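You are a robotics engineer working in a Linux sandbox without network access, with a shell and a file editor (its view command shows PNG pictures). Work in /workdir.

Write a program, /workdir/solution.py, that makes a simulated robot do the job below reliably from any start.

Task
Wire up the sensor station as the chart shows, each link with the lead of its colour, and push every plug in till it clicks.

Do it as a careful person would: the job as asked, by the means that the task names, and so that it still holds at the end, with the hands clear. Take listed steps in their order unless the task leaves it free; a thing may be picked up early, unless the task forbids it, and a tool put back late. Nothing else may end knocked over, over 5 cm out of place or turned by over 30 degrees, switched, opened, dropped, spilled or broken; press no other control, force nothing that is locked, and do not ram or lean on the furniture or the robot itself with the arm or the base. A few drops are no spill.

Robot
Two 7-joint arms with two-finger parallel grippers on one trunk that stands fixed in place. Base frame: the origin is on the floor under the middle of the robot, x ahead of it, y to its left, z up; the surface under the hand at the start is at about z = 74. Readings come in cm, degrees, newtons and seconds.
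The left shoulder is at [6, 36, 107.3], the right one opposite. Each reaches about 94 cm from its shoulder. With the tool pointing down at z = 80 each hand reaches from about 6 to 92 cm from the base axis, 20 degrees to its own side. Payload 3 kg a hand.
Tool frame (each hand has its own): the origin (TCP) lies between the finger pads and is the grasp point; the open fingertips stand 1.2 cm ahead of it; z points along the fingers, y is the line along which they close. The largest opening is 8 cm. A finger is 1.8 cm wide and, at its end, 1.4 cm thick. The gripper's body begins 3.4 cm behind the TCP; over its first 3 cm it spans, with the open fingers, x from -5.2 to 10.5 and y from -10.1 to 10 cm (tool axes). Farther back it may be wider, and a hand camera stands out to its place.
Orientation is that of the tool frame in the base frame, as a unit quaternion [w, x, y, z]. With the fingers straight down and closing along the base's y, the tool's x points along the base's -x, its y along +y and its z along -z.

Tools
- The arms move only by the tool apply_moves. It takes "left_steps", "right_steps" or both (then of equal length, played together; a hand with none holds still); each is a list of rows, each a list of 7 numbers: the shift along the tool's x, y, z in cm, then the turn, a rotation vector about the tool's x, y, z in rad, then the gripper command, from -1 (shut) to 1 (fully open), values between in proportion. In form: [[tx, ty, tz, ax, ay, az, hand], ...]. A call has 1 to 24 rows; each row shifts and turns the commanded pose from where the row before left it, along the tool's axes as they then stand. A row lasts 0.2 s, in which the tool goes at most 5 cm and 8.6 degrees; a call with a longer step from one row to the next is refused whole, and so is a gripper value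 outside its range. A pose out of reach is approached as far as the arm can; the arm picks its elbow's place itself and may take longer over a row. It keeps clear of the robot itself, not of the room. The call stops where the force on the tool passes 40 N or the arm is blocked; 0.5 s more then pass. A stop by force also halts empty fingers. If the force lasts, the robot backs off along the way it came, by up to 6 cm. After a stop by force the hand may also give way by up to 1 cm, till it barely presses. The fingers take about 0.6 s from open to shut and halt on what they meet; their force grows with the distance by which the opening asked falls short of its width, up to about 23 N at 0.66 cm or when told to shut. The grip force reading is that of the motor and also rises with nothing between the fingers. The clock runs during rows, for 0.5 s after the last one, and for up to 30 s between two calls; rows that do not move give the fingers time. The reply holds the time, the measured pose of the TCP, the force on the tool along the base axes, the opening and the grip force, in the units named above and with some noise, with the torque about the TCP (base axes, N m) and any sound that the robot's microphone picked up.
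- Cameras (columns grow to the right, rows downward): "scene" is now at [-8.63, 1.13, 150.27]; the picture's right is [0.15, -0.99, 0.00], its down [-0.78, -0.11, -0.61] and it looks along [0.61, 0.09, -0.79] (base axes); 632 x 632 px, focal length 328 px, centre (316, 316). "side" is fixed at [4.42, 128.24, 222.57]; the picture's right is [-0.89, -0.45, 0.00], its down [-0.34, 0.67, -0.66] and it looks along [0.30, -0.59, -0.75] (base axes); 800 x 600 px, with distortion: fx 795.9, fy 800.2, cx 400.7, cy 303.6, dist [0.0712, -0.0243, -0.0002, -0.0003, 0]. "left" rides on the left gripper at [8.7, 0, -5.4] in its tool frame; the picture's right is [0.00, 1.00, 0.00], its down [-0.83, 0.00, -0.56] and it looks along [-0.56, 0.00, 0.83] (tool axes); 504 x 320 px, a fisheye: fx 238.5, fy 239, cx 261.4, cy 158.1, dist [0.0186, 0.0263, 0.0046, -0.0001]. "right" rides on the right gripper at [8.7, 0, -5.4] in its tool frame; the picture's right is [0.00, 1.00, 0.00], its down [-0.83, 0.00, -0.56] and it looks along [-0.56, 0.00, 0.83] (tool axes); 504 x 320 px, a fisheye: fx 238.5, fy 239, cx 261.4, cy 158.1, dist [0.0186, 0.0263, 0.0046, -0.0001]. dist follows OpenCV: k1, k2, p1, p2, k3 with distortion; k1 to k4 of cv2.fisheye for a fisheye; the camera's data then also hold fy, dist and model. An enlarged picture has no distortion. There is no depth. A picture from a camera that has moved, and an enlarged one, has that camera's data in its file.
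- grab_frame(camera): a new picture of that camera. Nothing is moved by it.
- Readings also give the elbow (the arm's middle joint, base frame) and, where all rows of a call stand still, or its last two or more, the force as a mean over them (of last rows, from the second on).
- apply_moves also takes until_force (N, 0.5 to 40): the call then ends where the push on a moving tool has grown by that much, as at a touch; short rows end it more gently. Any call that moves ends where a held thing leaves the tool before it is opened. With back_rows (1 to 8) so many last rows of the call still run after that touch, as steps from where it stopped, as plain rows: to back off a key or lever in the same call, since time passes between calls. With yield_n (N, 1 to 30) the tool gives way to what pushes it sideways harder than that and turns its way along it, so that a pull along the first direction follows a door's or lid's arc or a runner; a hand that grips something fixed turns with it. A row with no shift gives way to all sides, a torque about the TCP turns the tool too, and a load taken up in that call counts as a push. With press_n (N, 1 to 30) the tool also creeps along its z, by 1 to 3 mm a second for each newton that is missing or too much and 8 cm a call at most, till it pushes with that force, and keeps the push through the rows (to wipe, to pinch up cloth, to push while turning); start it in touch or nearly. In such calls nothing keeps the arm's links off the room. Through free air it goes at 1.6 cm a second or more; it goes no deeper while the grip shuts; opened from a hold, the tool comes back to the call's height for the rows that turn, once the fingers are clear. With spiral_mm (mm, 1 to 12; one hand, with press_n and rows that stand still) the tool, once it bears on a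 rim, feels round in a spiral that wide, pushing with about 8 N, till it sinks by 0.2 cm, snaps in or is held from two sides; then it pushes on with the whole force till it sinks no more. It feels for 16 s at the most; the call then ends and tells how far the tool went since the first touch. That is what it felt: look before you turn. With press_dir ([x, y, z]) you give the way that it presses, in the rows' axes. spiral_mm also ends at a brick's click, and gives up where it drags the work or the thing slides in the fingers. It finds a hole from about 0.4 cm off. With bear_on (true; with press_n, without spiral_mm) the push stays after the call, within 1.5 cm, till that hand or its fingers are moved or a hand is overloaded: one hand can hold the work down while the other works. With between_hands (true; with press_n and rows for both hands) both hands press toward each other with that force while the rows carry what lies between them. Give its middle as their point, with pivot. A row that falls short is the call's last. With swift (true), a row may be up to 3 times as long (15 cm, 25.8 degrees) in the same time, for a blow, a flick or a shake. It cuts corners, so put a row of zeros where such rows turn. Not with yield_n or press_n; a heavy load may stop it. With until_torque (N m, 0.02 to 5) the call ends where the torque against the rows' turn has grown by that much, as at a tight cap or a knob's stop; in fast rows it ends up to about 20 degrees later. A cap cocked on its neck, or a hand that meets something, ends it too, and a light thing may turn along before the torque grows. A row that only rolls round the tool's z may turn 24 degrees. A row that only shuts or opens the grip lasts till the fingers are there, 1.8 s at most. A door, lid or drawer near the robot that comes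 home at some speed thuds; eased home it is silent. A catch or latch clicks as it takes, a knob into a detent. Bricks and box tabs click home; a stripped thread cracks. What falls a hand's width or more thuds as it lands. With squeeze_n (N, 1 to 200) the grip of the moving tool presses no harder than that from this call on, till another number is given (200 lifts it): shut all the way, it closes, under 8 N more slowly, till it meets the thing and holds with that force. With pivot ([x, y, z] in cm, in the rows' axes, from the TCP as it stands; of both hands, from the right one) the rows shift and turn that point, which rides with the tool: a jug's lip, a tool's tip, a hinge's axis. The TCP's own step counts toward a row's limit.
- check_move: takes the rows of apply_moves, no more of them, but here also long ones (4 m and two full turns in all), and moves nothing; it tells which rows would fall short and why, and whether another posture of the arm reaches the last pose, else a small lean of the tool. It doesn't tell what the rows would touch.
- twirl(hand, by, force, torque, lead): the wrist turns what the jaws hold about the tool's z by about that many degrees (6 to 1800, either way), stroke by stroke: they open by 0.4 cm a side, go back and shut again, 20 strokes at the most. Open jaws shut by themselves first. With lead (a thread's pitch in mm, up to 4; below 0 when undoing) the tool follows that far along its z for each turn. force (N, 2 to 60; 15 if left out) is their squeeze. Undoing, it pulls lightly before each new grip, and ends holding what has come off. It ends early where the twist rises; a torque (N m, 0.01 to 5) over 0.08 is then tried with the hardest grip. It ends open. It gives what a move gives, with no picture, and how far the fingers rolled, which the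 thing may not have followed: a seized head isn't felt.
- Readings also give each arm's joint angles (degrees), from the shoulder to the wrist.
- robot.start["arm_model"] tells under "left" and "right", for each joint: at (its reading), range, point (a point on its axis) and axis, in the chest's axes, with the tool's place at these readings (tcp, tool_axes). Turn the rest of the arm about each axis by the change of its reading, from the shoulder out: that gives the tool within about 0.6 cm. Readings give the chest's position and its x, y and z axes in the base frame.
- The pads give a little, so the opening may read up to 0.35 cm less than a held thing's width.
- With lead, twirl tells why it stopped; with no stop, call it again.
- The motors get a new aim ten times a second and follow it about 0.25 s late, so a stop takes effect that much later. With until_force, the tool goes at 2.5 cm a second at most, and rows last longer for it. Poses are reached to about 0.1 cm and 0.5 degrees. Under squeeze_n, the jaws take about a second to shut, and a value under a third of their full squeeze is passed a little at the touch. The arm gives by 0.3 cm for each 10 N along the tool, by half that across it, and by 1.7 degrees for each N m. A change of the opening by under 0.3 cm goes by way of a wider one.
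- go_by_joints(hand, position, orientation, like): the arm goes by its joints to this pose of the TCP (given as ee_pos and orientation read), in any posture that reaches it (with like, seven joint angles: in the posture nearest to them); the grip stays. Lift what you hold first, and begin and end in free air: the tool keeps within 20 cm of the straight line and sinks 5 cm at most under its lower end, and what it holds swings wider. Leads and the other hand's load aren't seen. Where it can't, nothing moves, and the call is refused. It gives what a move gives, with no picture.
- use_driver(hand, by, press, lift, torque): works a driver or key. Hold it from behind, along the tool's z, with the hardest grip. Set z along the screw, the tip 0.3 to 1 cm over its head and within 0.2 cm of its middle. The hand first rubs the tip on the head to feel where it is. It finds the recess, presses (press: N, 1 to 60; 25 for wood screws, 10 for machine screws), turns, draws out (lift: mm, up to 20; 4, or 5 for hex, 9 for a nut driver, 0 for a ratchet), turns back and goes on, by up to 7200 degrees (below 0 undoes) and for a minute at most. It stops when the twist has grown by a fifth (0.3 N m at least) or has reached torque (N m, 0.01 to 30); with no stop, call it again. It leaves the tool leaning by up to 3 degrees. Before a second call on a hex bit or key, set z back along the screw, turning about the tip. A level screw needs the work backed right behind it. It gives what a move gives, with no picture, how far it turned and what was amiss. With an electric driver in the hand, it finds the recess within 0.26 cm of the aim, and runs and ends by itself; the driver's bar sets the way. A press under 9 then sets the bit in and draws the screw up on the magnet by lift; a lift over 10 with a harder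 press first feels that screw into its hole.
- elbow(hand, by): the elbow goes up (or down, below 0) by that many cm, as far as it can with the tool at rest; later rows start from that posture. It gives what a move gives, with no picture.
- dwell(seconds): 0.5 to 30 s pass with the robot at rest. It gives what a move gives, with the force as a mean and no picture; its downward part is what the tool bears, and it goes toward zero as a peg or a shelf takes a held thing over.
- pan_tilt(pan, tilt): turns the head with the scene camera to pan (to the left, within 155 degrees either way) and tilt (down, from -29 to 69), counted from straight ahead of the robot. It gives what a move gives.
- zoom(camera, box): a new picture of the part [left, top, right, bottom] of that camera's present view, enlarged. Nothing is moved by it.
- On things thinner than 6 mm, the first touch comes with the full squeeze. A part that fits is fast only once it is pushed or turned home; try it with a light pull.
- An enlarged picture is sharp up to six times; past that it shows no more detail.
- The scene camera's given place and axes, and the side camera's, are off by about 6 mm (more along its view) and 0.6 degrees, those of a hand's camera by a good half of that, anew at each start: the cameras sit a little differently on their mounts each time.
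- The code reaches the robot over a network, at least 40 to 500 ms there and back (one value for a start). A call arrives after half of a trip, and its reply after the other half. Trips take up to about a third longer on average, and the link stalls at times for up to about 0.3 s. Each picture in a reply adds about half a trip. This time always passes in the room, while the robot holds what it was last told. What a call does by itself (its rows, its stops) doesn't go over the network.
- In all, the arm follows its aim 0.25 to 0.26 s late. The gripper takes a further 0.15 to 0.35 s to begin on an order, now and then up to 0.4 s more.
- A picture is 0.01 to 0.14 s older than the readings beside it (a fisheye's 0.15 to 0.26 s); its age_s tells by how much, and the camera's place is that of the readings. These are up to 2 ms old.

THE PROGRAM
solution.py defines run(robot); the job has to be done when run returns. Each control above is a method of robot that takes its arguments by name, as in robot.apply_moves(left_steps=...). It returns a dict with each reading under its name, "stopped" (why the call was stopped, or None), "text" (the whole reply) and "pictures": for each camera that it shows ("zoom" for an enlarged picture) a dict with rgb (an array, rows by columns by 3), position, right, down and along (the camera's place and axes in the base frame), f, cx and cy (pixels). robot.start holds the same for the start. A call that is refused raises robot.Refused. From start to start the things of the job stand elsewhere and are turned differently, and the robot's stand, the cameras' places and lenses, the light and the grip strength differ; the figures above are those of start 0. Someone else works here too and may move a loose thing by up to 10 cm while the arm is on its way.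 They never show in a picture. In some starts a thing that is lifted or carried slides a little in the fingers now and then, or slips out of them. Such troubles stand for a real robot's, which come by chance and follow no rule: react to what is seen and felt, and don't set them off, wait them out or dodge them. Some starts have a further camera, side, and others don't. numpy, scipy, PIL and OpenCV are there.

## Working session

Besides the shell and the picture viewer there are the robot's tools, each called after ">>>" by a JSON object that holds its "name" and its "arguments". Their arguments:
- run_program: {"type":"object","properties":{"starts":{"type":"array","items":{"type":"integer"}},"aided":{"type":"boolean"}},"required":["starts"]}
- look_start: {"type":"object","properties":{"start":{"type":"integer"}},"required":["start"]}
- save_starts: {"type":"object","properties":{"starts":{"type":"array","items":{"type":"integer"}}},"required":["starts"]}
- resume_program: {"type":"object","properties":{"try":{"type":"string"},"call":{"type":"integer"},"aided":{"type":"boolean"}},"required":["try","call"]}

Start 0 reads:
time: 0.0
left_ee_pos: [32.2, 68.81, 104.86]
left_orientation: [0.0, 0.0, 1.0, 0.0]
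left_force: [-0.6, -0.2, 0.7]
left_moment: [0.0, -0.03, 0.03]
left_gripper_width: 8.0
left_grasp_force: 0.0
left_joint angles: [-51.4, -20.7, 0.0, 144.0, 0.0, 56.7, -51.4]
left_elbow: [3.72, 33.02, 139.7]
right_ee_pos: [59.62, -12.24, 109.0]
right_orientation: [0.0, 0.0, 1.0, 0.0]
right_force: [-0.6, -0.3, 0.3]
right_moment: [-0.01, -0.01, 0.02]
right_gripper_width: 8.0
right_grasp_force: 0.2
right_joint angles: [19.1, 5.8, 5.0, 108.4, -0.5, 65.8, 24.2]
right_elbow: [16.53, -31.37, 137.69]
chest position: [0.01, 0.01, 107.29]
chest axes: [[1.0, 0.0004, 0.0], [-0.0004, 1.0, 0.0], [0.0, 0.0, 1.0]]
head pan, tilt: [8.3, 52.1]
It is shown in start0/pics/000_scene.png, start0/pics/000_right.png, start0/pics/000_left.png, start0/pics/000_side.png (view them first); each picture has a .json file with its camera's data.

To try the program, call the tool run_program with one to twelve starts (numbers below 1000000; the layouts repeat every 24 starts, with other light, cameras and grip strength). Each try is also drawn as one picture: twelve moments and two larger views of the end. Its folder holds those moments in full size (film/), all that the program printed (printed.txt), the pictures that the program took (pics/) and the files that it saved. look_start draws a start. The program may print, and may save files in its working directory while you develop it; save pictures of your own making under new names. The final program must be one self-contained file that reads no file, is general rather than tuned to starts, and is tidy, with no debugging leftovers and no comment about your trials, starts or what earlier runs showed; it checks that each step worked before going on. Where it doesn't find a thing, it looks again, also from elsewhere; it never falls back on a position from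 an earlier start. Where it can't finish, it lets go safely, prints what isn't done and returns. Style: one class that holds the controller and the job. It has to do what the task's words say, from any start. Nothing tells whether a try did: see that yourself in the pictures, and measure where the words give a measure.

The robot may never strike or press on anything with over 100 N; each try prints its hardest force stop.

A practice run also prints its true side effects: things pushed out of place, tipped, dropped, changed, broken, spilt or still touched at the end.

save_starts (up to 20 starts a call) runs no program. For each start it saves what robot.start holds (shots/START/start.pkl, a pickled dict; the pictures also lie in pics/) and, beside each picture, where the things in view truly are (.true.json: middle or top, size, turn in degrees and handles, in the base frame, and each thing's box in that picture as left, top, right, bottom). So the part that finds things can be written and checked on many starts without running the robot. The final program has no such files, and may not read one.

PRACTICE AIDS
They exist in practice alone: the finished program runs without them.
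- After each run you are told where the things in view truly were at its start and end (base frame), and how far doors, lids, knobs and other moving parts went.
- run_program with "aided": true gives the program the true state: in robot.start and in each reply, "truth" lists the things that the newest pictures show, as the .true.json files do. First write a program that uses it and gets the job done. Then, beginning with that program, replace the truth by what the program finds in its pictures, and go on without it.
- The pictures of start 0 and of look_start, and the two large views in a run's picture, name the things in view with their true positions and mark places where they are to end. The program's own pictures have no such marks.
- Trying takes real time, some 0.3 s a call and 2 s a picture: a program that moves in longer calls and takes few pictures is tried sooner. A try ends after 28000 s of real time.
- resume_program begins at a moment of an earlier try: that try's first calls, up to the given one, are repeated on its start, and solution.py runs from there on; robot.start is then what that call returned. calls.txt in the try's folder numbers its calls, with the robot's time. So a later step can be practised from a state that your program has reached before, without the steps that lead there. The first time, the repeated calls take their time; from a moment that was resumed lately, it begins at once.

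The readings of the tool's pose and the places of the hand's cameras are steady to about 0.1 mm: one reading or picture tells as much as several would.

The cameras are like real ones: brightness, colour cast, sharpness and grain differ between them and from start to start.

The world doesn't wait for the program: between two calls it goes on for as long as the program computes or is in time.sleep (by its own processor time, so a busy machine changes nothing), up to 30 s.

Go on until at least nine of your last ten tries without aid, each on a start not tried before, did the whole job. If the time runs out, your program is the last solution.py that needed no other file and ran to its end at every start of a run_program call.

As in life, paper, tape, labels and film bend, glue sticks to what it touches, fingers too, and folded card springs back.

```bash
cd /workdir; ls -laR . | head -50; cat start0/pics/*.json; nproc; free -g; python3 -c "import cv2, scipy, numpy; print(cv2.__version__, scipy.__version__, numpy.__version__)"
```

```text
.:
total 16
drwxr-xr-x  4 agent agent 4096 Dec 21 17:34 .
drwxr-xr-x 22 root  root  4096 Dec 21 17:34 ..
drwxr-xr-x  2 agent agent 4096 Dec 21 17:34 pics
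drwxr-xr-x  3 agent agent 4096 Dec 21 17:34 start0

./pics:
total 8
drwxr-xr-x 2 agent agent 4096 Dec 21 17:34 .
drwxr-xr-x 4 agent agent 4096 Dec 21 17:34 ..

./start0:
total 12
drwxr-xr-x 3 agent agent 4096 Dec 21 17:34 .
drwxr-xr-x 4 agent agent 4096 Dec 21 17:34 ..
drwxr-xr-x 2 agent agent 4096 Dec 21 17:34 pics

./start0/pics:
total 1516
drwxr-xr-x 2 agent agent   4096 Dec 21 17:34 .
drwxr-xr-x 3 agent agent   4096 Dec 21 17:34 ..
-rw-r--r-- 1 agent agent    268 Jan  1  1970 000_left.json
-rw-r--r-- 1 agent agent 201092 Jan  1  1970 000_left.png
-rw-r--r-- 1 agent agent    267 Jan  1  1970 000_right.json
-rw-r--r-- 1 agent agent 222120 Jan  1  1970 000_right.png
-rw-r--r-- 1 agent agent    195 Jan  1  1970 000_scene.json
-rw-r--r-- 1 agent agent 483880 Jan  1  1970 000_scene.png
-rw-r--r-- 1 agent agent    277 Jan  1  1970 000_side.json
-rw-r--r-- 1 agent agent 606923 Jan  1  1970 000_side.png
{"position": [23.58, 68.86, 110.22], "right": [-0.0019, 1.0, 0.0005], "down": [0.8261, 0.0013, 0.5635], "along": [0.5635, 0.0015, -0.8261], "f": 238.5, "cx": 261.4, "cy": 158.1, "fy": 239.0, "dist": [0.0186, 0.0263, 0.0046, -0.0001], "model": "fisheye", "age_s": 0.22}{"position": [51.01, -12.34, 114.36], "right": [-0.0024, 1.0, 0.0008], "down": [0.826, 0.0016, 0.5637], "along": [0.5637, 0.002, -0.826], "f": 238.5, "cx": 261.4, "cy": 158.1, "fy": 239.0, "dist": [0.0186, 0.0263, 0.0046, -0.0001], "model": "fisheye", "age_s": 0.192}{"position": [-8.63, 1.13, 150.27], "right": [0.1451, -0.9894, 0.0], "down": [-0.7812, -0.1146, -0.6137], "along": [0.6072, 0.0891, -0.7895], "f": 328.1, "cx": 316.0, "cy": 316.0, "age_s": 0.021}{"position": [4.42, 128.24, 222.57], "right": [-0.8935, -0.4491, 0.0], "down": [-0.3371, 0.6706, -0.6608], "along": [0.2968, -0.5904, -0.7506], "f": 795.9, "cx":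 400.7, "cy": 303.6, "fy": 800.2, "dist": [0.0712, -0.0243, -0.0002, -0.0003, 0], "model": "radial", "age_s": 0.078}2
               total        used        free      shared  buff/cache   available
Mem:               3           0           3           0           0           3
Swap:              0           0           0
4.12.0 1.16.1 2.3.5
```

View /workdir/start0/pics/000_scene.png

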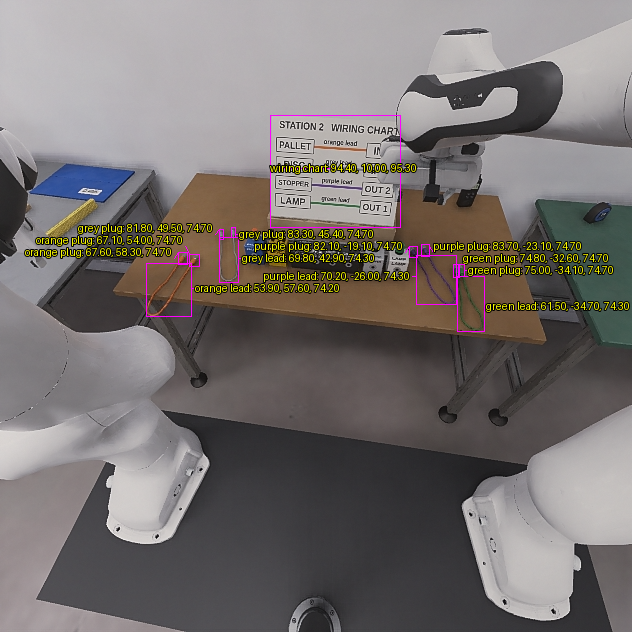

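View /workdir/start0/pics/000_right.png

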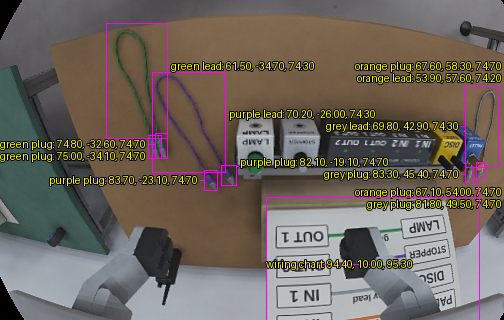

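View /workdir/start0/pics/000_left.png

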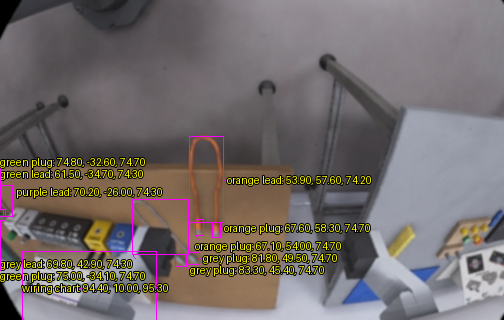

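View /workdir/start0/pics/000_side.png

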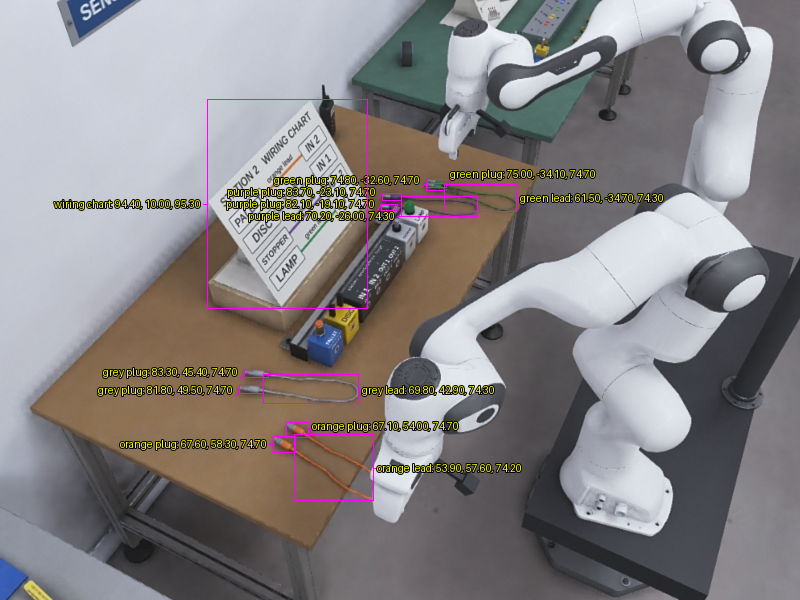

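>>> {"name": "save_starts", "arguments": {"starts": [0,1,2,3,4,5,6,7,8,9,10,11]}}

```text
shots/0: start.pkl, pics/000_scene.true.json, pics/000_right.true.json, pics/000_left.true.json, pics/000_side.true.json
shots/1: start.pkl, pics/000_scene.true.json, pics/000_right.true.json, pics/000_left.true.json, pics/000_side.true.json
shots/2: start.pkl, pics/000_scene.true.json, pics/000_right.true.json, pics/000_left.true.json, pics/000_side.true.json
shots/3: start.pkl, pics/000_scene.true.json, pics/000_right.true.json, pics/000_left.true.json, pics/000_side.true.json
shots/4: start.pkl, pics/000_scene.true.json, pics/000_right.true.json, pics/000_left.true.json, pics/000_side.true.json
shots/5: start.pkl, pics/000_scene.true.json, pics/000_right.true.json, pics/000_left.true.json, pics/000_side.true.json
shots/6: start.pkl, pics/000_scene.true.json, pics/000_right.true.json, pics/000_left.true.json, pics/000_side.true.json
shots/7: start.pkl, pics/000_scene.true.json, pics/000_right.true.json, pics/000_left.true.json, pics/000_side.true.json
shots/8: start.pkl, pics/000_scene.true.json, pics/000_right.true.json, pics/000_left.true.json, pics/000_side.true.json
shots/9: start.pkl, pics/000_scene.true.json, pics/000_right.true.json, pics/000_left.true.json, pics/000_side.true.json
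shots/10: start.pkl, pics/000_scene.true.json, pics/000_right.true.json, pics/000_left.true.json, pics/000_side.true.json
shots/11: start.pkl, pics/000_scene.true.json, pics/000_right.true.json, pics/000_left.true.json, pics/000_side.true.json
```

```bash
cd /workdir; ls shots/0 shots/0/pics; cat shots/0/pics/000_scene.true.json; echo; python3 -c "
import pickle
s=pickle.load(open('shots/0/start.pkl','rb'))
for k,v in s.items():
    if k=='pictures':
        for c,p in v.items(): print(c,{a:(b if a!='rgb' else b.shape) for a,b in p.items()})
    else: print(k,repr(v))
"; fc-list | head -50; pip list 2>/dev/null
```

```text
shots/0:
pics
start.pkl

shots/0/pics:
000_left.json
000_left.png
000_left.true.json
000_right.json
000_right.png
000_right.true.json
000_scene.json
000_scene.png
000_scene.true.json
000_side.json
000_side.png
000_side.true.json
{"time_s": 0.0, "things": [{"name": "orange lead", "centre": [53.9, 57.6, 74.2], "corners": [[44.2, 57.1, 73.6], [64.5, 54.3, 74.7], [64.9, 58.5, 74.7], [44.7, 60.2, 73.7]], "top_z": 74.7, "box": [146, 263, 191, 316]}, {"name": "orange plug", "centre": [67.6, 58.3, 74.7], "size": [1.5, 1.5, 5.5], "yaw": 84.0, "tilt": 90, "foot_top_z": [73.9, 75.6], "box": [178, 252, 187, 264]}, {"name": "orange plug", "centre": [67.1, 54.0, 74.7], "size": [1.5, 1.5, 5.5], "yaw": 84.0, "tilt": 90, "foot_top_z": [74.0, 75.5], "box": [189, 254, 199, 266]}, {"name": "grey lead", "centre": [69.8, 42.9, 74.3], "corners": [[60.1, 40.7, 74.2], [61.3, 38.2, 74.2], [80.8, 44.5, 74.7], [79.3, 48.6, 74.7]], "top_z": 74.7, "box": [219, 237, 238, 282]}, {"name": "grey plug", "centre": [81.8, 49.5, 74.7], "size": [1.5, 1.5, 5.5], "yaw": 110.0, "tilt": 90, "foot_top_z": [74.0, 75.5], "box": [219, 229, 223, 239]}, {"name": "grey plug", "centre": [83.3, 45.4,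 74.7], "size": [1.5, 1.5, 5.5], "yaw": 109.0, "tilt": 90, "foot_top_z": [74.0, 75.5], "box": [231, 227, 235, 237]}, {"name": "purple lead", "centre": [70.2, -26.0, 74.3], "corners": [[60.9, -27.9, 74.2], [61.9, -30.9, 74.2], [81.2, -24.0, 74.7], [79.7, -20.1, 74.7]], "top_z": 74.7, "box": [416, 255, 456, 304]}, {"name": "purple plug", "centre": [82.1, -19.1, 74.7], "size": [1.5, 1.5, 5.5], "yaw": 113.0, "tilt": 90, "foot_top_z": [74.0, 75.5], "box": [409, 246, 417, 257]}, {"name": "purple plug", "centre": [83.7, -23.1, 74.7], "size": [1.5, 1.5, 5.5], "yaw": 110.0, "tilt": 90, "foot_top_z": [74.0, 75.5], "box": [421, 244, 429, 256]}, {"name": "green lead", "centre": [61.5, -34.7, 74.3], "corners": [[52.6, -33.9, 74.2], [52.7, -37.4, 74.2], [72.4, -34.4, 74.7], [72.2, -32.8, 74.7]], "top_z": 74.7, "box": [457, 276, 484, 331]}, {"name": "green plug", "centre": [74.8, -32.6, 74.7], "size": [1.5, 1.5, 5.5], "yaw": 94.0, "tilt": 90, "foot_top_z": [74.0, 75.5], "box": [453, 264, 459, 277]}, {"name": "green plug", "centre": [75.0, -34.1, 74.7], "size": [1.5, 1.5, 5.5], "yaw": 97.0, "tilt": 90, "foot_top_z": [74.0, 75.5], "box": [458, 264, 464, 276]}, {"name": "wiring chart", "centre": [94.4, 10.0, 95.3], "size": [42.0, 19.3, 26.5], "yaw": -90.0, "tilt": 0, "foot_top_z": [82.0, 108.5], "box": [270, 115, 400, 227]}]}
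stopped None
text 'time: 0.0\nleft_ee_pos: [32.2, 68.81, 104.86]\nleft_orientation: [0.0, 0.0, 1.0, 0.0]\nleft_force: [-0.6, -0.2, 0.7]\nleft_moment: [0.0, -0.03, 0.03]\nleft_gripper_width: 8.0\nleft_grasp_force: 0.0\nleft_joint angles: [-51.4, -20.7, 0.0, 144.0, 0.0, 56.7, -51.4]\nleft_elbow: [3.72, 33.02, 139.7]\nright_ee_pos: [59.62, -12.24, 109.0]\nright_orientation: [0.0, 0.0, 1.0, 0.0]\nright_force: [-0.6, -0.3, 0.3]\nright_moment: [-0.01, -0.01, 0.02]\nright_gripper_width: 8.0\nright_grasp_force: 0.2\nright_joint angles: [19.1, 5.8, 5.0, 108.4, -0.5, 65.8, 24.2]\nright_elbow: [16.53, -31.37, 137.69]\nchest position: [0.01, 0.01, 107.29]\nchest axes: [[1.0, 0.0004, 0.0], [-0.0004, 1.0, 0.0], [0.0, 0.0, 1.0]]\nhead pan, tilt: [8.3, 52.1]'
time 0.0
left_ee_pos [32.2, 68.81, 104.86]
left_orientation [0.0, 0.0, 1.0, 0.0]
left_force [-0.6, -0.2, 0.7]
left_moment [0.0, -0.03, 0.03]
left_gripper_width 8.0
left_grasp_force 0.0
left_joint angles [-51.4, -20.7, 0.0, 144.0, 0.0, 56.7, -51.4]
left_elbow [3.72, 33.02, 139.7]
right_ee_pos [59.62, -12.24, 109.0]
right_orientation [0.0, 0.0, 1.0, 0.0]
right_force [-0.6, -0.3, 0.3]
right_moment [-0.01, -0.01, 0.02]
right_gripper_width 8.0
right_grasp_force 0.2
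right_joint angles [19.1, 5.8, 5.0, 108.4, -0.5, 65.8, 24.2]
right_elbow [16.53, -31.37, 137.69]
chest position [0.01, 0.01, 107.29]
chest axes [[1.0, 0.0004, 0.0], [-0.0004, 1.0, 0.0], [0.0, 0.0, 1.0]]
head pan, tilt [8.3, 52.1]
scene {'position': array([ -8.63,   1.13, 150.27]), 'right': array([ 0.1451, -0.9894,  0.    ]), 'down': array([-0.7812, -0.1146, -0.6137]), 'along': array([ 0.6072,  0.0891, -0.7895]), 'f': 328.1, 'cx': 316.0, 'cy': 316.0, 'age_s': 0.021, 'rgb': (632, 632, 3)}
right {'position': array([ 51.01, -12.34, 114.36]), 'right': array([-2.4e-03,  1.0e+00,  8.0e-04]), 'down': array([0.826 , 0.0016, 0.5637]), 'along': array([ 0.5637,  0.002 , -0.826 ]), 'f': 238.5, 'cx': 261.4, 'cy': 158.1, 'fy': 239.0, 'dist': array([ 0.0186,  0.0263,  0.0046, -0.0001]), 'model': 'fisheye', 'age_s': 0.192, 'rgb': (320, 504, 3)}
left {'position': array([ 23.58,  68.86, 110.22]), 'right': array([-1.9e-03,  1.0e+00,  5.0e-04]), 'down': array([0.8261, 0.0013, 0.5635]), 'along': array([ 0.5635,  0.0015, -0.8261]), 'f': 238.5, 'cx': 261.4, 'cy': 158.1, 'fy': 239.0, 'dist': array([ 0.0186,  0.0263,  0.0046, -0.0001]), 'model': 'fisheye', 'age_s': 0.22, 'rgb': (320, 504, 3)}
side {'position': array([  4.42, 128.24, 222.57]), 'right': array([-0.8935, -0.4491,  0.    ]), 'down': array([-0.3371,  0.6706, -0.6608]), 'along': array([ 0.2968, -0.5904, -0.7506]), 'f': 795.9, 'cx': 400.7, 'cy': 303.6, 'fy': 800.2, 'dist': array([ 0.0712, -0.0243, -0.0002, -0.0003,  0.    ]), 'model': 'radial', 'age_s': 0.078, 'rgb': (600, 800, 3)}
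arm_model {'left': {'at': [-51.39, -20.66, 0.03, 144.0, 0.01, 56.67, -51.37], 'range': [[-164.0, 164.0], [-99.0, 99.0], [-164.0, 164.0], [6.0, 174.0], [-164.0, 164.0], [-33.0, 179.0], [-209.0, 119.0]], 'point': [[6.0, 36.0, 0.0], [6.0, 36.0, 0.0], [-0.96, 27.29, 29.57], [3.86, 33.31, 32.48], [26.72, 61.92, 18.27], [26.72, 61.92, 18.27], [32.22, 68.79, 7.57]], 'axis': [[0.0, 0.0, -1.0], [-0.7815, 0.624, 0.0], [0.2202, 0.2758, -0.9357], [-0.7811, 0.6244, 0.0002], [-0.5216, -0.6527, 0.5495], [-0.7812, 0.6243, 0.0], [0.0, 0.0, 1.0]], 'slides': [False, False, False, False, False, False, False], 'tcp': [32.21, 68.79, -2.43], 'tool_axes': [[-1.0, 0.0, 0.0], [0.0, 1.0, 0.0], [0.0, 0.0, -1.0]]}, 'right': {'at': [19.11, 5.82, 4.95, 108.36, -0.55, 65.84, 24.23], 'range': [[-164.0, 164.0], [-99.0, 99.0], [-164.0, 164.0], [6.0, 174.0], [-164.0, 164.0], [-33.0, 179.0], [-209.0, 119.0]], 'point': [[6.0, -36.0, 0.0], [6.0, -36.0, 0.0], [9.03, -34.95, 31.44], [16.52, -31.6, 30.6], [51.58, -15.89, 22.41], [51.58, -15.89, 22.41], [59.6, -12.28, 11.71]], 'axis': [[0.0, 0.0, 1.0], [-0.3273, 0.9449, 0.0], [0.0959, 0.0332, 0.9948], [-0.4072, 0.9133, 0.0088], [0.8319, 0.3748, -0.4093], [-0.4108, 0.9117, 0.0], [0.0, 0.0, -1.0]], 'slides': [False, False, False, False, False, False, False], 'tcp': [59.6, -12.28, 1.71], 'tool_axes': [[-1.0, -0.0004, 0.0], [-0.0004, 1.0, 0.0], [0.0, 0.0, -1.0]]}}bash: fc-list: command not found
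```

View /workdir/tmp/m0.png

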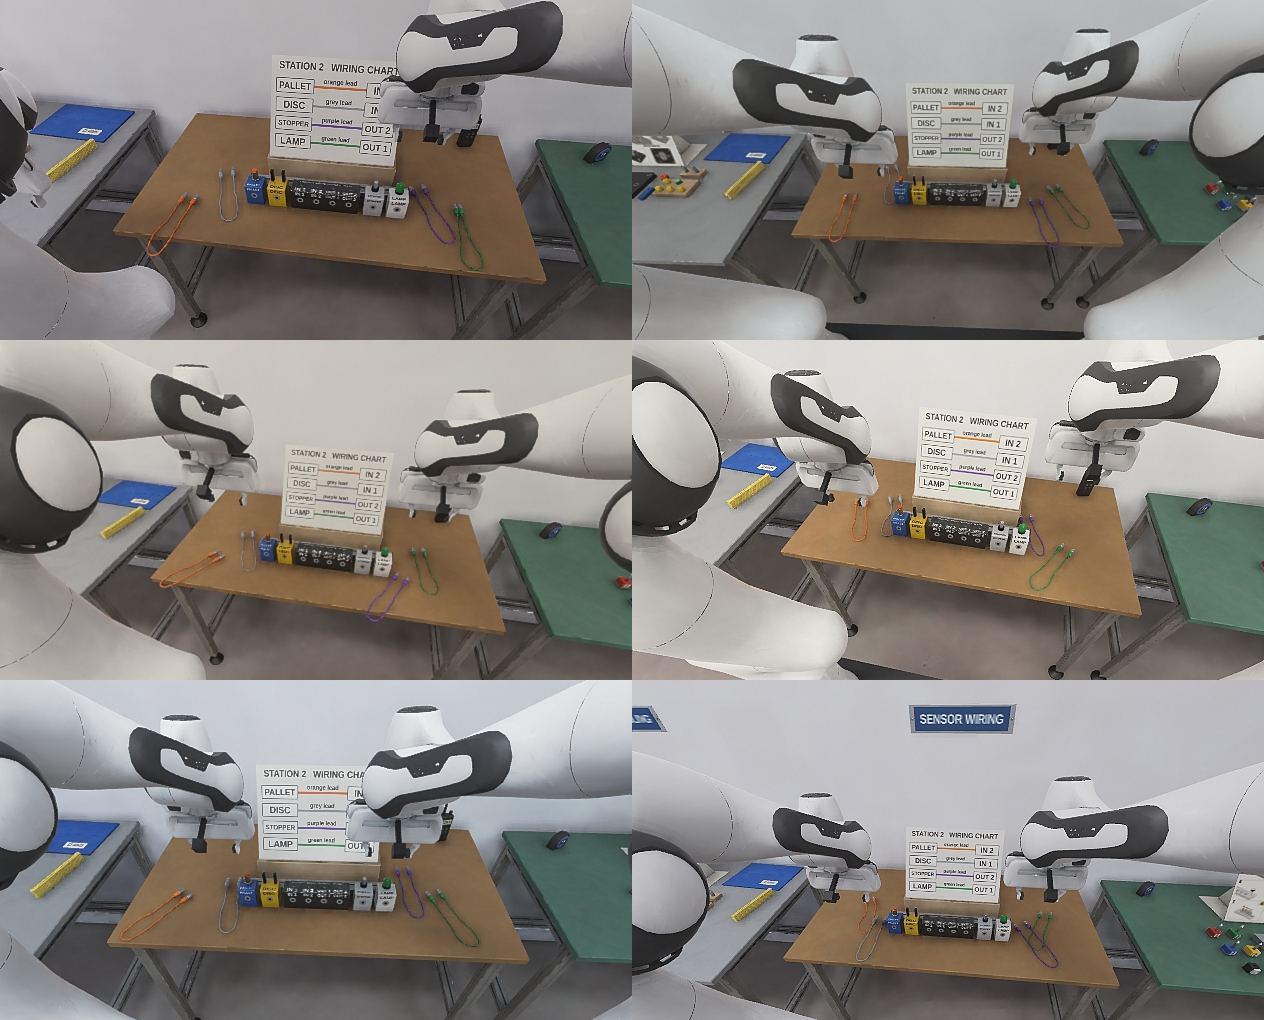

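View /workdir/tmp/m1.png

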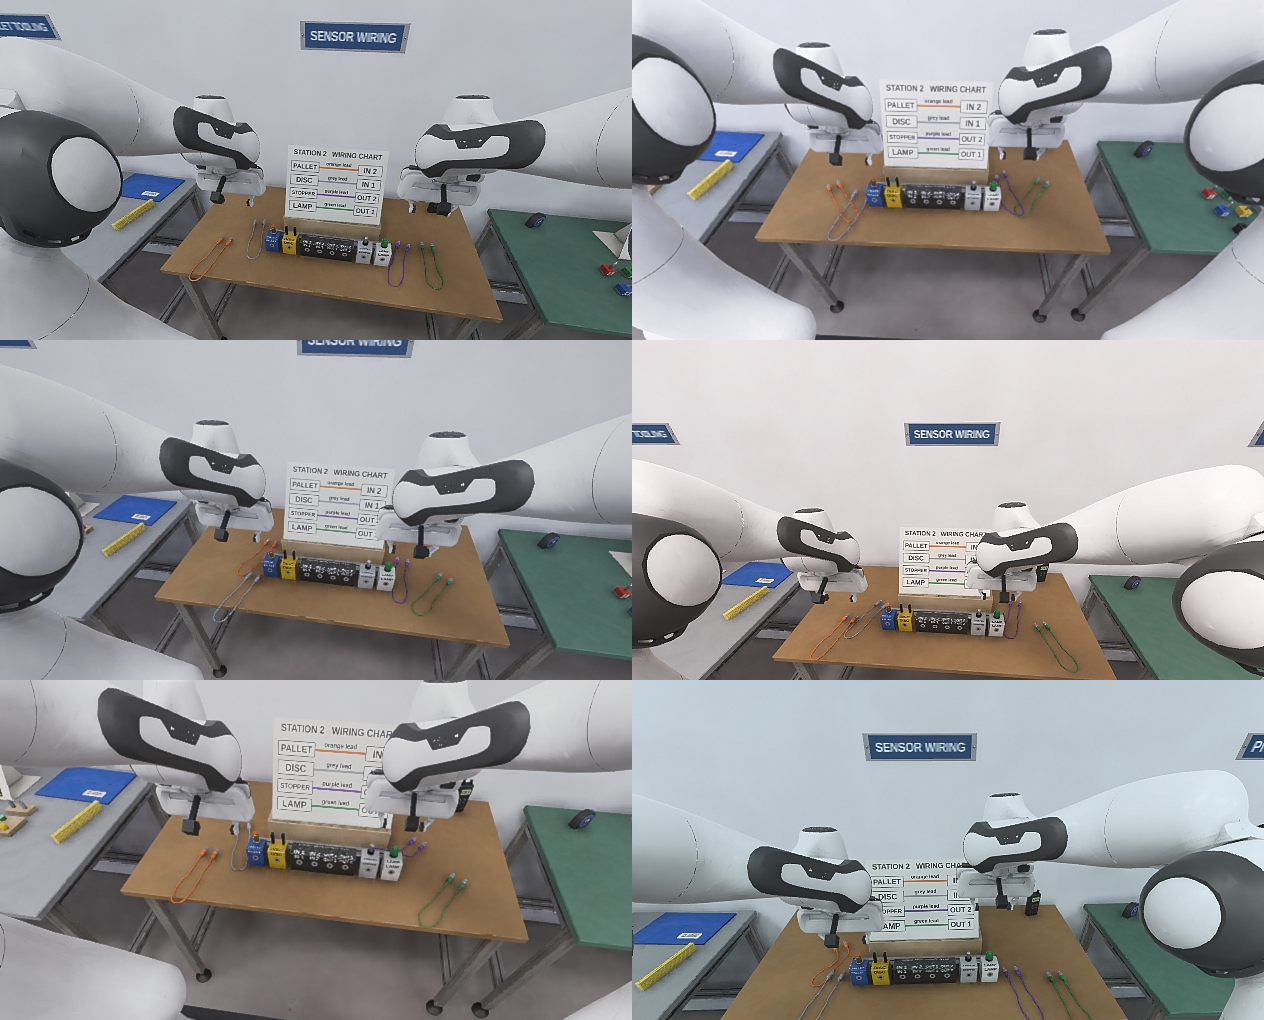

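>>> {"name": "save_starts", "arguments": {"starts": [12,13,14,15,16,17,18,19,20,21,22,23]}}

```text
shots/12: start.pkl, pics/000_scene.true.json, pics/000_right.true.json, pics/000_left.true.json, pics/000_side.true.json
shots/13: start.pkl, pics/000_scene.true.json, pics/000_right.true.json, pics/000_left.true.json, pics/000_side.true.json
shots/14: start.pkl, pics/000_scene.true.json, pics/000_right.true.json, pics/000_left.true.json, pics/000_side.true.json
shots/15: start.pkl, pics/000_scene.true.json, pics/000_right.true.json, pics/000_left.true.json, pics/000_side.true.json
shots/16: start.pkl, pics/000_scene.true.json, pics/000_right.true.json, pics/000_left.true.json, pics/000_side.true.json
shots/17: start.pkl, pics/000_scene.true.json, pics/000_right.true.json, pics/000_left.true.json, pics/000_side.true.json
shots/18: start.pkl, pics/000_scene.true.json, pics/000_right.true.json, pics/000_left.true.json, pics/000_side.true.json
shots/19: start.pkl, pics/000_scene.true.json, pics/000_right.true.json, pics/000_left.true.json, pics/000_side.true.json
shots/20: start.pkl, pics/000_scene.true.json, pics/000_right.true.json, pics/000_left.true.json, pics/000_side.true.json
shots/21: start.pkl, pics/000_scene.true.json, pics/000_right.true.json, pics/000_left.true.json, pics/000_side.true.json
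shots/22: start.pkl, pics/000_scene.true.json, pics/000_right.true.json, pics/000_left.true.json, pics/000_side.true.json
shots/23: start.pkl, pics/000_scene.true.json, pics/000_right.true.json, pics/000_left.true.json, pics/000_side.true.json
```

```bash
cd /workdir; cat > tmp/mont.py <<'E'
import pickle,numpy as np,cv2,json
ims=[]
for i in range(24):
    s=pickle.load(open(f'shots/{i}/start.pkl','rb'))
    im=s['pictures']['scene']['rgb']
    things={}
    for c in s['pictures']:
        for t in json.load(open(f'shots/{i}/pics/000_{c}.true.json'))['things']:
            things[(t['name'],tuple(t['centre']))]=t
    print(i,list(s['pictures']),s['left_ee_pos'],s['right_ee_pos'],s['head pan, tilt'],s['pictures']['scene']['f'])
    for k,t in sorted(things.items()):
        if 'lead' not in k[0]: print('    ',k[0],t['centre'],t.get('yaw'),t.get('tilt'),t.get('foot_top_z'))
    ims.append(cv2.resize(im[60:400],None,fx=1,fy=1)[:,:632])
for k in range(4):
    m=np.vstack([np.hstack(ims[k*6+r*2:k*6+r*2+2]) for r in range(3)])
    cv2.imwrite(f'tmp/m{k}.png',m[...,::-1])
E
python3 tmp/mont.py
```

```text
0 ['scene', 'right', 'left', 'side'] [32.2, 68.81, 104.86] [59.62, -12.24, 109.0] [8.3, 52.1] 328.1
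     green plug [74.8, -32.6, 74.7] 94.0 90 [74.0, 75.5]
     green plug [75.0, -34.1, 74.7] 97.0 90 [74.0, 75.5]
     grey plug [81.8, 49.5, 74.7] 110.0 90 [74.0, 75.5]
     grey plug [83.3, 45.4, 74.7] 109.0 90 [74.0, 75.5]
     orange plug [67.1, 54.0, 74.7] 84.0 90 [74.0, 75.5]
     orange plug [67.6, 58.3, 74.7] 84.0 90 [73.9, 75.6]
     purple plug [82.1, -19.1, 74.7] 113.0 90 [74.0, 75.5]
     purple plug [83.7, -23.1, 74.7] 110.0 90 [74.0, 75.5]
     wiring chart [94.4, 10.0, 95.3] -90.0 0 [82.0, 108.5]
1 ['scene', 'right', 'left', 'side'] [47.81, 25.79, 106.96] [62.45, -27.96, 104.78] [1.6, 56.1] 247.2
     green plug [79.5, -42.3, 74.7] 110.0 90 [74.0, 75.5]
     green plug [81.0, -46.4, 74.7] 110.0 90 [74.0, 75.5]
     grey plug [92.1, 33.5, 74.7] 111.0 90 [74.0, 75.5]
     grey plug [93.6, 29.3, 74.7] 111.0 90 [74.0, 75.5]
     orange plug [71.8, 44.2, 74.7] 89.0 90 [74.0, 75.5]
     orange plug [71.8, 48.6, 74.7] 89.0 90 [74.0, 75.5]
     purple plug [71.6, -32.3, 74.7] 98.0 90 [74.0, 75.5]
     purple plug [72.2, -36.7, 74.7] 98.0 90 [74.0, 75.5]
     wiring chart [94.4, 0.0, 95.3] -90.0 0 [82.0, 108.5]
2 ['scene', 'right', 'left', 'side'] [57.01, 39.53, 110.71] [65.92, -16.31, 107.28] [10.6, 48.1] 276.2
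     green plug [91.0, -21.1, 74.7] 99.0 90 [74.0, 75.5]
     green plug [91.7, -25.5, 74.7] 99.0 90 [74.0, 75.5]
     grey plug [88.4, 54.1, 74.7] 111.0 90 [74.0, 75.5]
     grey plug [90.0, 50.0, 74.7] 111.0 90 [74.0, 75.5]
     orange plug [71.1, 58.0, 74.7] 56.0 90 [74.0, 75.5]
     orange plug [73.6, 61.7, 74.7] 56.0 90 [74.0, 75.5]
     purple plug [72.6, -17.6, 74.7] 65.0 90 [74.0, 75.5]
     purple plug [74.5, -13.6, 74.7] 65.0 90 [74.0, 75.5]
3 ['scene', 'right', 'left', 'side'] [50.18, 43.58, 103.05] [63.55, -17.12, 109.97] [12.1, 54.5] 275.6
     green plug [73.4, -27.9, 74.7] 61.0 90 [74.0, 75.5]
     green plug [75.5, -24.0, 74.7] 61.0 90 [74.0, 75.5]
     grey plug [89.8, 49.2, 74.7] 115.0 90 [74.0, 75.5]
     grey plug [91.7, 45.2, 74.7] 115.0 90 [74.0, 75.5]
     orange plug [84.3, 63.1, 74.7] 109.0 90 [74.0, 75.5]
     orange plug [85.8, 58.9, 74.7] 109.0 90 [74.0, 75.5]
     purple plug [89.5, -8.3, 74.7] 103.0 90 [74.0, 75.5]
     purple plug [90.5, -12.6, 74.7] 103.0 90 [73.9, 75.6]
4 ['scene', 'right', 'left', 'side'] [59.62, 29.62, 104.04] [56.09, -12.93, 106.68] [2.9, 48.8] 318.7
     green plug [76.5, -34.6, 74.7] 110.0 90 [74.0, 75.5]
     green plug [78.0, -38.8, 74.7] 110.0 90 [74.0, 75.5]
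     grey plug [80.1, 38.3, 74.7] 97.0 90 [74.0, 75.5]
     grey plug [80.7, 33.9, 74.7] 97.0 90 [74.0, 75.5]
     orange plug [71.3, 50.8, 74.7] 58.0 90 [74.0, 75.5]
     orange plug [73.7, 54.5, 74.7] 58.0 90 [74.0, 75.5]
     purple plug [90.1, -24.7, 74.7] 95.0 90 [74.0, 75.5]
     purple plug [90.5, -29.1, 74.7] 95.0 90 [74.0, 75.5]
     wiring chart [94.6, 5.3, 95.3] -90.0 0 [82.0, 108.5]
5 ['scene', 'right', 'left', 'side'] [51.76, 37.53, 106.04] [51.75, -17.42, 110.25] [5.6, 44.7] 255.4
     green plug [87.2, -36.1, 74.7] 70.0 90 [73.9, 75.6]
     green plug [87.2, -31.4, 74.7] 66.0 90 [73.9, 75.6]
     grey plug [76.1, 40.0, 74.7] 88.0 90 [74.0, 75.5]
     grey plug [76.2, 44.4, 74.7] 88.0 90 [74.0, 75.5]
     orange plug [89.8, 53.7, 74.7] 117.0 90 [74.0, 75.5]
     orange plug [91.7, 49.8, 74.7] 117.0 90 [74.0, 75.5]
     purple plug [77.1, -20.3, 74.8] 114.0 88 [73.8, 75.8]
     purple plug [79.7, -25.1, 74.8] 115.0 89 [73.8, 75.7]
6 ['scene', 'right', 'left', 'side'] [56.47, 37.81, 107.09] [58.72, -20.33, 109.58] [9.9, 44.5] 259.5
     green plug [83.9, -31.1, 74.7] 91.0 90 [74.0, 75.5]
     green plug [84.0, -35.5, 74.7] 91.0 90 [74.0, 75.5]
     grey plug [86.3, 47.0, 74.7] 101.0 90 [74.0, 75.5]
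     grey plug [87.1, 42.7, 74.7] 101.0 90 [74.0, 75.5]
     orange plug [71.0, 53.7, 74.7] 82.0 90 [74.0, 75.5]
     orange plug [71.6, 58.1, 74.7] 82.0 90 [74.0, 75.5]
     purple plug [81.7, -24.6, 74.7] 73.0 90 [74.0, 75.5]
     purple plug [82.9, -20.4, 74.7] 74.0 90 [74.0, 75.5]
7 ['scene', 'right', 'left', 'side'] [59.99, 32.37, 101.77] [61.28, -17.06, 104.27] [3.2, 54.4] 266.5
     green plug [85.5, -37.3, 74.7] 58.0 90 [73.9, 75.6]
     green plug [87.8, -33.6, 74.7] 60.0 90 [73.9, 75.6]
     grey plug [72.8, 37.3, 74.7] 82.0 90 [73.8, 75.6]
     grey plug [75.3, 43.5, 74.8] 83.0 89 [73.9, 75.6]
     orange plug [78.6, 55.1, 74.7] 120.0 90 [74.0, 75.5]
     orange plug [81.2, 51.5, 74.7] 126.0 90 [74.0, 75.5]
     purple plug [88.1, -16.3, 74.7] 91.0 90 [74.0, 75.5]
     purple plug [91.6, -20.2, 74.7] 100.0 90 [74.0, 75.5]
     wiring chart [94.4, 10.0, 95.3] -90.0 0 [82.0, 108.5]
8 ['scene', 'right', 'left', 'side'] [51.79, 33.09, 106.36] [53.83, -14.33, 105.98] [10.2, 47.8] 272.5
     green plug [77.7, -38.8, 74.7] 57.0 90 [74.0, 75.5]
     green plug [80.1, -35.1, 74.7] 57.0 90 [74.0, 75.5]
     grey plug [66.2, 37.9, 74.7] 75.0 90 [73.9, 75.6]
     grey plug [67.4, 42.1, 74.7] 75.0 90 [73.9, 75.6]
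     orange plug [90.0, 37.1, 74.7] 77.0 90 [74.0, 75.5]
     orange plug [91.0, 41.4, 74.7] 77.0 90 [74.0, 75.5]
     purple plug [86.6, -22.7, 74.7] 77.0 90 [74.0, 75.5]
     purple plug [87.6, -18.3, 74.7] 77.0 90 [74.0, 75.5]
9 ['scene', 'right', 'left', 'side'] [54.74, 41.31, 102.52] [57.04, -9.99, 104.38] [4.7, 37.3] 250.6
     green plug [75.1, -31.5, 74.7] 107.0 90 [74.0, 75.5]
     green plug [76.5, -35.7, 74.7] 107.0 90 [74.0, 75.5]
     grey plug [84.3, 39.4, 74.7] 64.0 90 [74.0, 75.5]
     grey plug [86.2, 43.4, 74.7] 64.0 90 [74.0, 75.5]
     orange plug [73.6, 50.7, 74.7] 77.0 90 [74.0, 75.5]
     orange plug [74.6, 55.0, 74.7] 77.0 90 [74.0, 75.5]
     purple plug [91.0, -26.2, 74.7] 77.0 90 [74.0, 75.5]
     purple plug [92.0, -21.9, 74.7] 77.0 90 [74.0, 75.5]
     wiring chart [95.1, 10.6, 95.3] -89.0 0 [82.0, 108.5]
10 ['scene', 'right', 'left', 'side'] [49.23, 33.49, 104.39] [58.57, -10.73, 103.53] [8.1, 55.5] 307.8
     green plug [70.3, -37.4, 74.7] 59.0 90 [74.0, 75.5]
     green plug [72.5, -33.6, 74.7] 59.0 90 [74.0, 75.5]
     grey plug [88.4, 45.7, 74.7] 107.0 90 [74.0, 75.5]
     grey plug [89.7, 41.5, 74.7] 107.0 90 [74.0, 75.5]
     orange plug [71.7, 49.3, 74.7] 82.0 90 [74.0, 75.5]
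     orange plug [72.4, 53.6, 74.7] 82.0 90 [74.0, 75.5]
     purple plug [87.8, -24.9, 74.7] 56.0 90 [74.0, 75.5]
     purple plug [90.3, -21.2, 74.7] 56.0 90 [74.0, 75.5]
     wiring chart [95.0, 9.4, 95.3] -89.0 0 [82.0, 108.5]
11 ['scene', 'right', 'left', 'side'] [55.47, 23.58, 104.95] [63.42, -15.23, 109.52] [-2.0, 36.9] 299.1
     green plug [69.8, -40.6, 74.7] 96.0 90 [74.0, 75.5]
     green plug [70.3, -44.9, 74.7] 96.0 90 [74.0, 75.5]
     grey plug [73.3, 35.8, 74.7] 78.0 90 [74.0, 75.5]
     grey plug [74.2, 40.1, 74.7] 78.0 90 [74.0, 75.5]
     orange plug [90.0, 42.4, 74.7] 118.0 90 [74.0, 75.5]
     orange plug [92.1, 38.5, 74.7] 118.0 90 [74.0, 75.5]
     purple plug [72.9, -24.9, 74.7] 99.0 90 [74.0, 75.5]
     purple plug [73.6, -29.2, 74.7] 99.0 90 [74.0, 75.5]
     wiring chart [94.4, 5.5, 95.3] -89.0 0 [82.0, 108.5]
12 ['scene', 'right', 'left', 'side'] [50.08, 30.35, 111.67] [64.87, -16.1, 109.19] [4.0, 45.5] 236.0
     green plug [82.5, -32.6, 74.7] 124.0 90 [74.0, 75.5]
     green plug [85.0, -36.3, 74.7] 124.0 90 [74.0, 75.5]
     grey plug [70.3, 41.6, 74.7] 107.0 90 [74.0, 75.5]
     grey plug [71.6, 37.4, 74.7] 106.0 90 [74.0, 75.5]
     orange plug [71.5, 58.7, 74.7] 118.0 90 [74.0, 75.5]
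     orange plug [73.6, 54.8, 74.7] 118.0 90 [74.0, 75.5]
     purple plug [72.8, -26.5, 74.7] 67.0 90 [74.0, 75.5]
     purple plug [74.5, -22.4, 74.7] 67.0 90 [74.0, 75.5]
     wiring chart [94.8, 10.1, 95.3] -91.0 0 [82.0, 108.5]
13 ['scene', 'right', 'left', 'side'] [46.13, 28.55, 111.05] [51.92, -9.87, 103.08] [11.3, 40.6] 315.2
     green plug [88.4, -21.6, 74.7] 68.0 90 [74.0, 75.5]
     green plug [90.1, -17.5, 74.7] 68.0 90 [74.0, 75.5]
     grey plug [79.0, 45.7, 74.7] 78.0 90 [74.0, 75.5]
     grey plug [79.9, 50.0, 74.7] 78.0 90 [74.0, 75.5]
     orange plug [87.9, 60.2, 74.7] 118.0 90 [74.0, 75.5]
     orange plug [90.0, 56.2, 74.7] 118.0 90 [74.0, 75.5]
     purple plug [70.7, -11.8, 74.7] 91.0 90 [74.0, 75.5]
     purple plug [70.8, -16.1, 74.7] 92.0 90 [74.0, 75.5]
14 ['scene', 'right', 'left', 'side'] [49.08, 26.17, 110.67] [50.25, -18.23, 103.9] [9.9, 52.1] 240.2
     green plug [70.8, -38.2, 74.7] 58.0 90 [74.0, 75.5]
     green plug [73.1, -34.5, 74.7] 58.0 90 [74.0, 75.5]
     grey plug [92.3, 38.5, 74.7] 87.0 90 [74.0, 75.5]
     grey plug [92.6, 43.0, 74.7] 87.0 90 [74.0, 75.5]
     orange plug [76.5, 60.1, 74.7] 92.0 90 [74.0, 75.5]
     orange plug [76.7, 55.7, 74.7] 92.0 90 [74.0, 75.5]
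     purple plug [91.3, -13.1, 74.7] 96.0 90 [74.0, 75.5]
     purple plug [91.8, -17.5, 74.7] 96.0 90 [74.0, 75.5]
15 ['scene', 'right', 'left', 'side'] [55.15, 32.11, 103.94] [67.51, -12.62, 103.77] [7.7, 47.8] 235.5
     green plug [89.7, -25.3, 74.7] 111.0 90 [74.0, 75.5]
     green plug [91.3, -29.4, 74.7] 111.0 90 [74.0, 75.5]
     grey plug [86.3, 43.1, 74.7] 78.0 90 [74.0, 75.5]
     grey plug [87.2, 47.2, 74.7] 81.0 90 [74.0, 75.5]
     orange plug [72.5, 48.6, 74.8] 101.0 88 [73.9, 75.7]
     orange plug [72.5, 53.6, 74.7] 98.0 90 [74.0, 75.5]
     purple plug [68.3, -18.8, 74.7] 96.0 90 [74.0, 75.5]
     purple plug [68.8, -23.1, 74.7] 96.0 90 [74.0, 75.5]
     wiring chart [94.4, 10.0, 95.3] -90.0 0 [82.0, 108.5]
16 ['scene', 'right', 'left', 'side'] [58.19, 32.04, 106.91] [63.08, -18.09, 107.7] [3.3, 45.8] 250.9
     green plug [69.9, -29.0, 74.7] 110.0 90 [74.0, 75.5]
     green plug [71.4, -33.2, 74.7] 110.0 90 [74.0, 75.5]
     grey plug [91.1, 38.0, 74.7] 88.0 90 [74.0, 75.5]
     grey plug [91.1, 42.6, 74.7] 93.0 90 [74.0, 75.5]
     orange plug [88.9, 54.6, 74.7] 110.0 90 [74.0, 75.5]
     orange plug [90.0, 50.3, 74.7] 103.0 90 [74.0, 75.5]
     purple plug [85.4, -23.4, 74.7] 85.0 90 [74.0, 75.5]
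     purple plug [85.8, -19.0, 74.7] 85.0 90 [74.0, 75.5]
     wiring chart [94.4, 10.0, 95.3] -90.0 0 [82.0, 108.5]
17 ['scene', 'right', 'left', 'side'] [45.78, 39.17, 103.38] [67.17, -11.43, 106.78] [12.4, 53.8] 289.8
     green plug [86.1, -23.3, 74.7] 120.0 90 [74.0, 75.5]
     green plug [88.4, -27.1, 74.7] 120.0 90 [74.0, 75.5]
     grey plug [68.6, 49.1, 74.7] 58.0 90 [74.0, 75.5]
     grey plug [70.6, 53.0, 74.7] 61.0 90 [74.0, 75.5]
     orange plug [67.7, 59.5, 74.7] 79.0 90 [73.9, 75.6]
     orange plug [69.0, 63.5, 74.7] 83.0 90 [73.9, 75.6]
     purple plug [74.9, -10.0, 74.7] 105.0 90 [74.0, 75.5]
     purple plug [76.0, -14.3, 74.7] 105.0 90 [74.0, 75.5]
     wiring chart [94.5, 20.1, 95.3] -91.0 0 [82.0, 108.5]
18 ['scene', 'right', 'left', 'side'] [42.62, 40.68, 106.68] [60.4, -11.0, 100.94] [14.1, 46.8] 259.5
     green plug [86.0, -15.4, 74.7] 64.0 90 [74.0, 75.5]
     green plug [88.0, -11.4, 74.7] 64.0 90 [74.0, 75.5]
     grey plug [75.8, 49.8, 74.7] 59.0 90 [74.0, 75.5]
     grey plug [78.1, 53.6, 74.7] 59.0 90 [74.0, 75.5]
     orange plug [66.3, 60.8, 74.7] 64.0 90 [74.0, 75.5]
     orange plug [68.2, 64.7, 74.7] 64.0 90 [73.9, 75.6]
     purple plug [69.9, -15.7, 74.7] 64.0 90 [74.0, 75.5]
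     purple plug [71.9, -11.7, 74.7] 64.0 90 [74.0, 75.5]
19 ['scene', 'right', 'left', 'side'] [46.54, 33.62, 106.14] [47.92, -7.51, 105.35] [7.6, 39.2] 287.2
     green plug [88.3, -38.2, 74.8] -107.0 93 [73.9, 75.7]
     green plug [89.3, -34.2, 74.7] -85.0 90 [73.9, 75.6]
     grey plug [92.1, 37.9, 74.7] 88.0 90 [74.0, 75.5]
     grey plug [92.3, 42.3, 74.7] 88.0 90 [74.0, 75.5]
     orange plug [68.7, 56.5, 74.7] 127.0 90 [74.0, 75.5]
     orange plug [71.4, 52.9, 74.7] 127.0 90 [74.0, 75.5]
     purple plug [86.8, -20.3, 74.7] 112.0 90 [74.0, 75.5]
     purple plug [88.3, -24.5, 74.7] 118.0 90 [73.9, 75.6]
20 ['scene', 'right', 'left', 'side'] [61.8, 30.22, 108.56] [66.82, -13.51, 109.56] [2.4, 43.7] 318.3
     green plug [73.6, -33.0, 74.7] 100.0 90 [74.0, 75.5]
     green plug [74.3, -37.3, 74.7] 100.0 90 [74.0, 75.5]
     grey plug [77.8, 42.7, 74.7] 97.0 90 [74.0, 75.5]
     grey plug [78.3, 38.3, 74.7] 97.0 90 [74.0, 75.5]
     orange plug [92.7, 41.8, 74.7] 105.0 90 [74.0, 75.5]
     orange plug [93.9, 37.6, 74.7] 105.0 90 [74.0, 75.5]
     purple plug [83.2, -19.1, 74.7] 102.0 90 [74.0, 75.5]
     purple plug [84.1, -23.4, 74.7] 102.0 90 [74.0, 75.5]
     wiring chart [95.1, 10.6, 95.3] -90.0 0 [82.0, 108.5]
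21 ['scene', 'right', 'left', 'side'] [47.74, 32.86, 108.75] [59.52, -18.55, 102.24] [2.8, 46.0] 241.6
     green plug [72.4, -32.8, 74.8] 102.0 88 [74.0, 75.7]
     green plug [73.3, -37.1, 74.7] 102.0 90 [74.0, 75.5]
     grey plug [76.8, 47.6, 74.7] 105.0 90 [74.0, 75.5]
     grey plug [77.9, 42.3, 74.8] 103.0 88 [73.9, 75.7]
     orange plug [93.2, 40.0, 74.7] 91.0 90 [74.0, 75.5]
     orange plug [93.2, 44.3, 74.7] 91.0 90 [74.0, 75.5]
     purple plug [84.7, -19.0, 74.7] 128.0 90 [74.0, 75.5]
     purple plug [87.4, -22.5, 74.7] 128.0 90 [74.0, 75.5]
22 ['scene', 'right', 'left', 'side'] [48.87, 28.53, 109.04] [66.6, -12.53, 110.16] [6.3, 49.8] 261.5
     green plug [92.7, -29.1, 74.7] 104.0 90 [74.0, 75.5]
     green plug [93.8, -33.4, 74.7] 104.0 90 [74.0, 75.5]
     grey plug [72.8, 44.3, 74.7] 112.0 90 [74.0, 75.5]
     grey plug [74.4, 40.1, 74.7] 112.0 90 [74.0, 75.5]
     orange plug [87.4, 48.7, 74.7] 73.0 90 [74.0, 75.5]
     orange plug [88.7, 52.9, 74.7] 73.0 90 [74.0, 75.5]
     purple plug [80.5, -24.1, 74.7] 75.0 90 [74.0, 75.5]
     purple plug [81.6, -19.9, 74.7] 77.0 90 [74.0, 75.5]
     wiring chart [94.4, 10.0, 95.3] -90.0 0 [82.0, 108.5]
23 ['scene', 'right', 'left', 'side'] [50.58, 23.18, 104.17] [55.7, -20.13, 106.01] [5.8, 44.4] 303.2
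     green plug [91.4, -40.5, 74.7] 56.0 90 [74.0, 75.5]
     green plug [93.8, -36.8, 74.7] 56.0 90 [74.0, 75.5]
     grey plug [75.1, 27.6, 74.7] 79.0 90 [74.0, 75.5]
     grey plug [75.9, 31.9, 74.7] 79.0 90 [74.0, 75.5]
     orange plug [70.4, 40.9, 74.7] 57.0 90 [74.0, 75.5]
     orange plug [72.8, 44.5, 74.7] 57.0 90 [74.0, 75.5]
     purple plug [79.0, -30.7, 74.7] 94.0 90 [74.0, 75.5]
     purple plug [79.4, -35.1, 74.7] 94.0 90 [74.0, 75.5]
```

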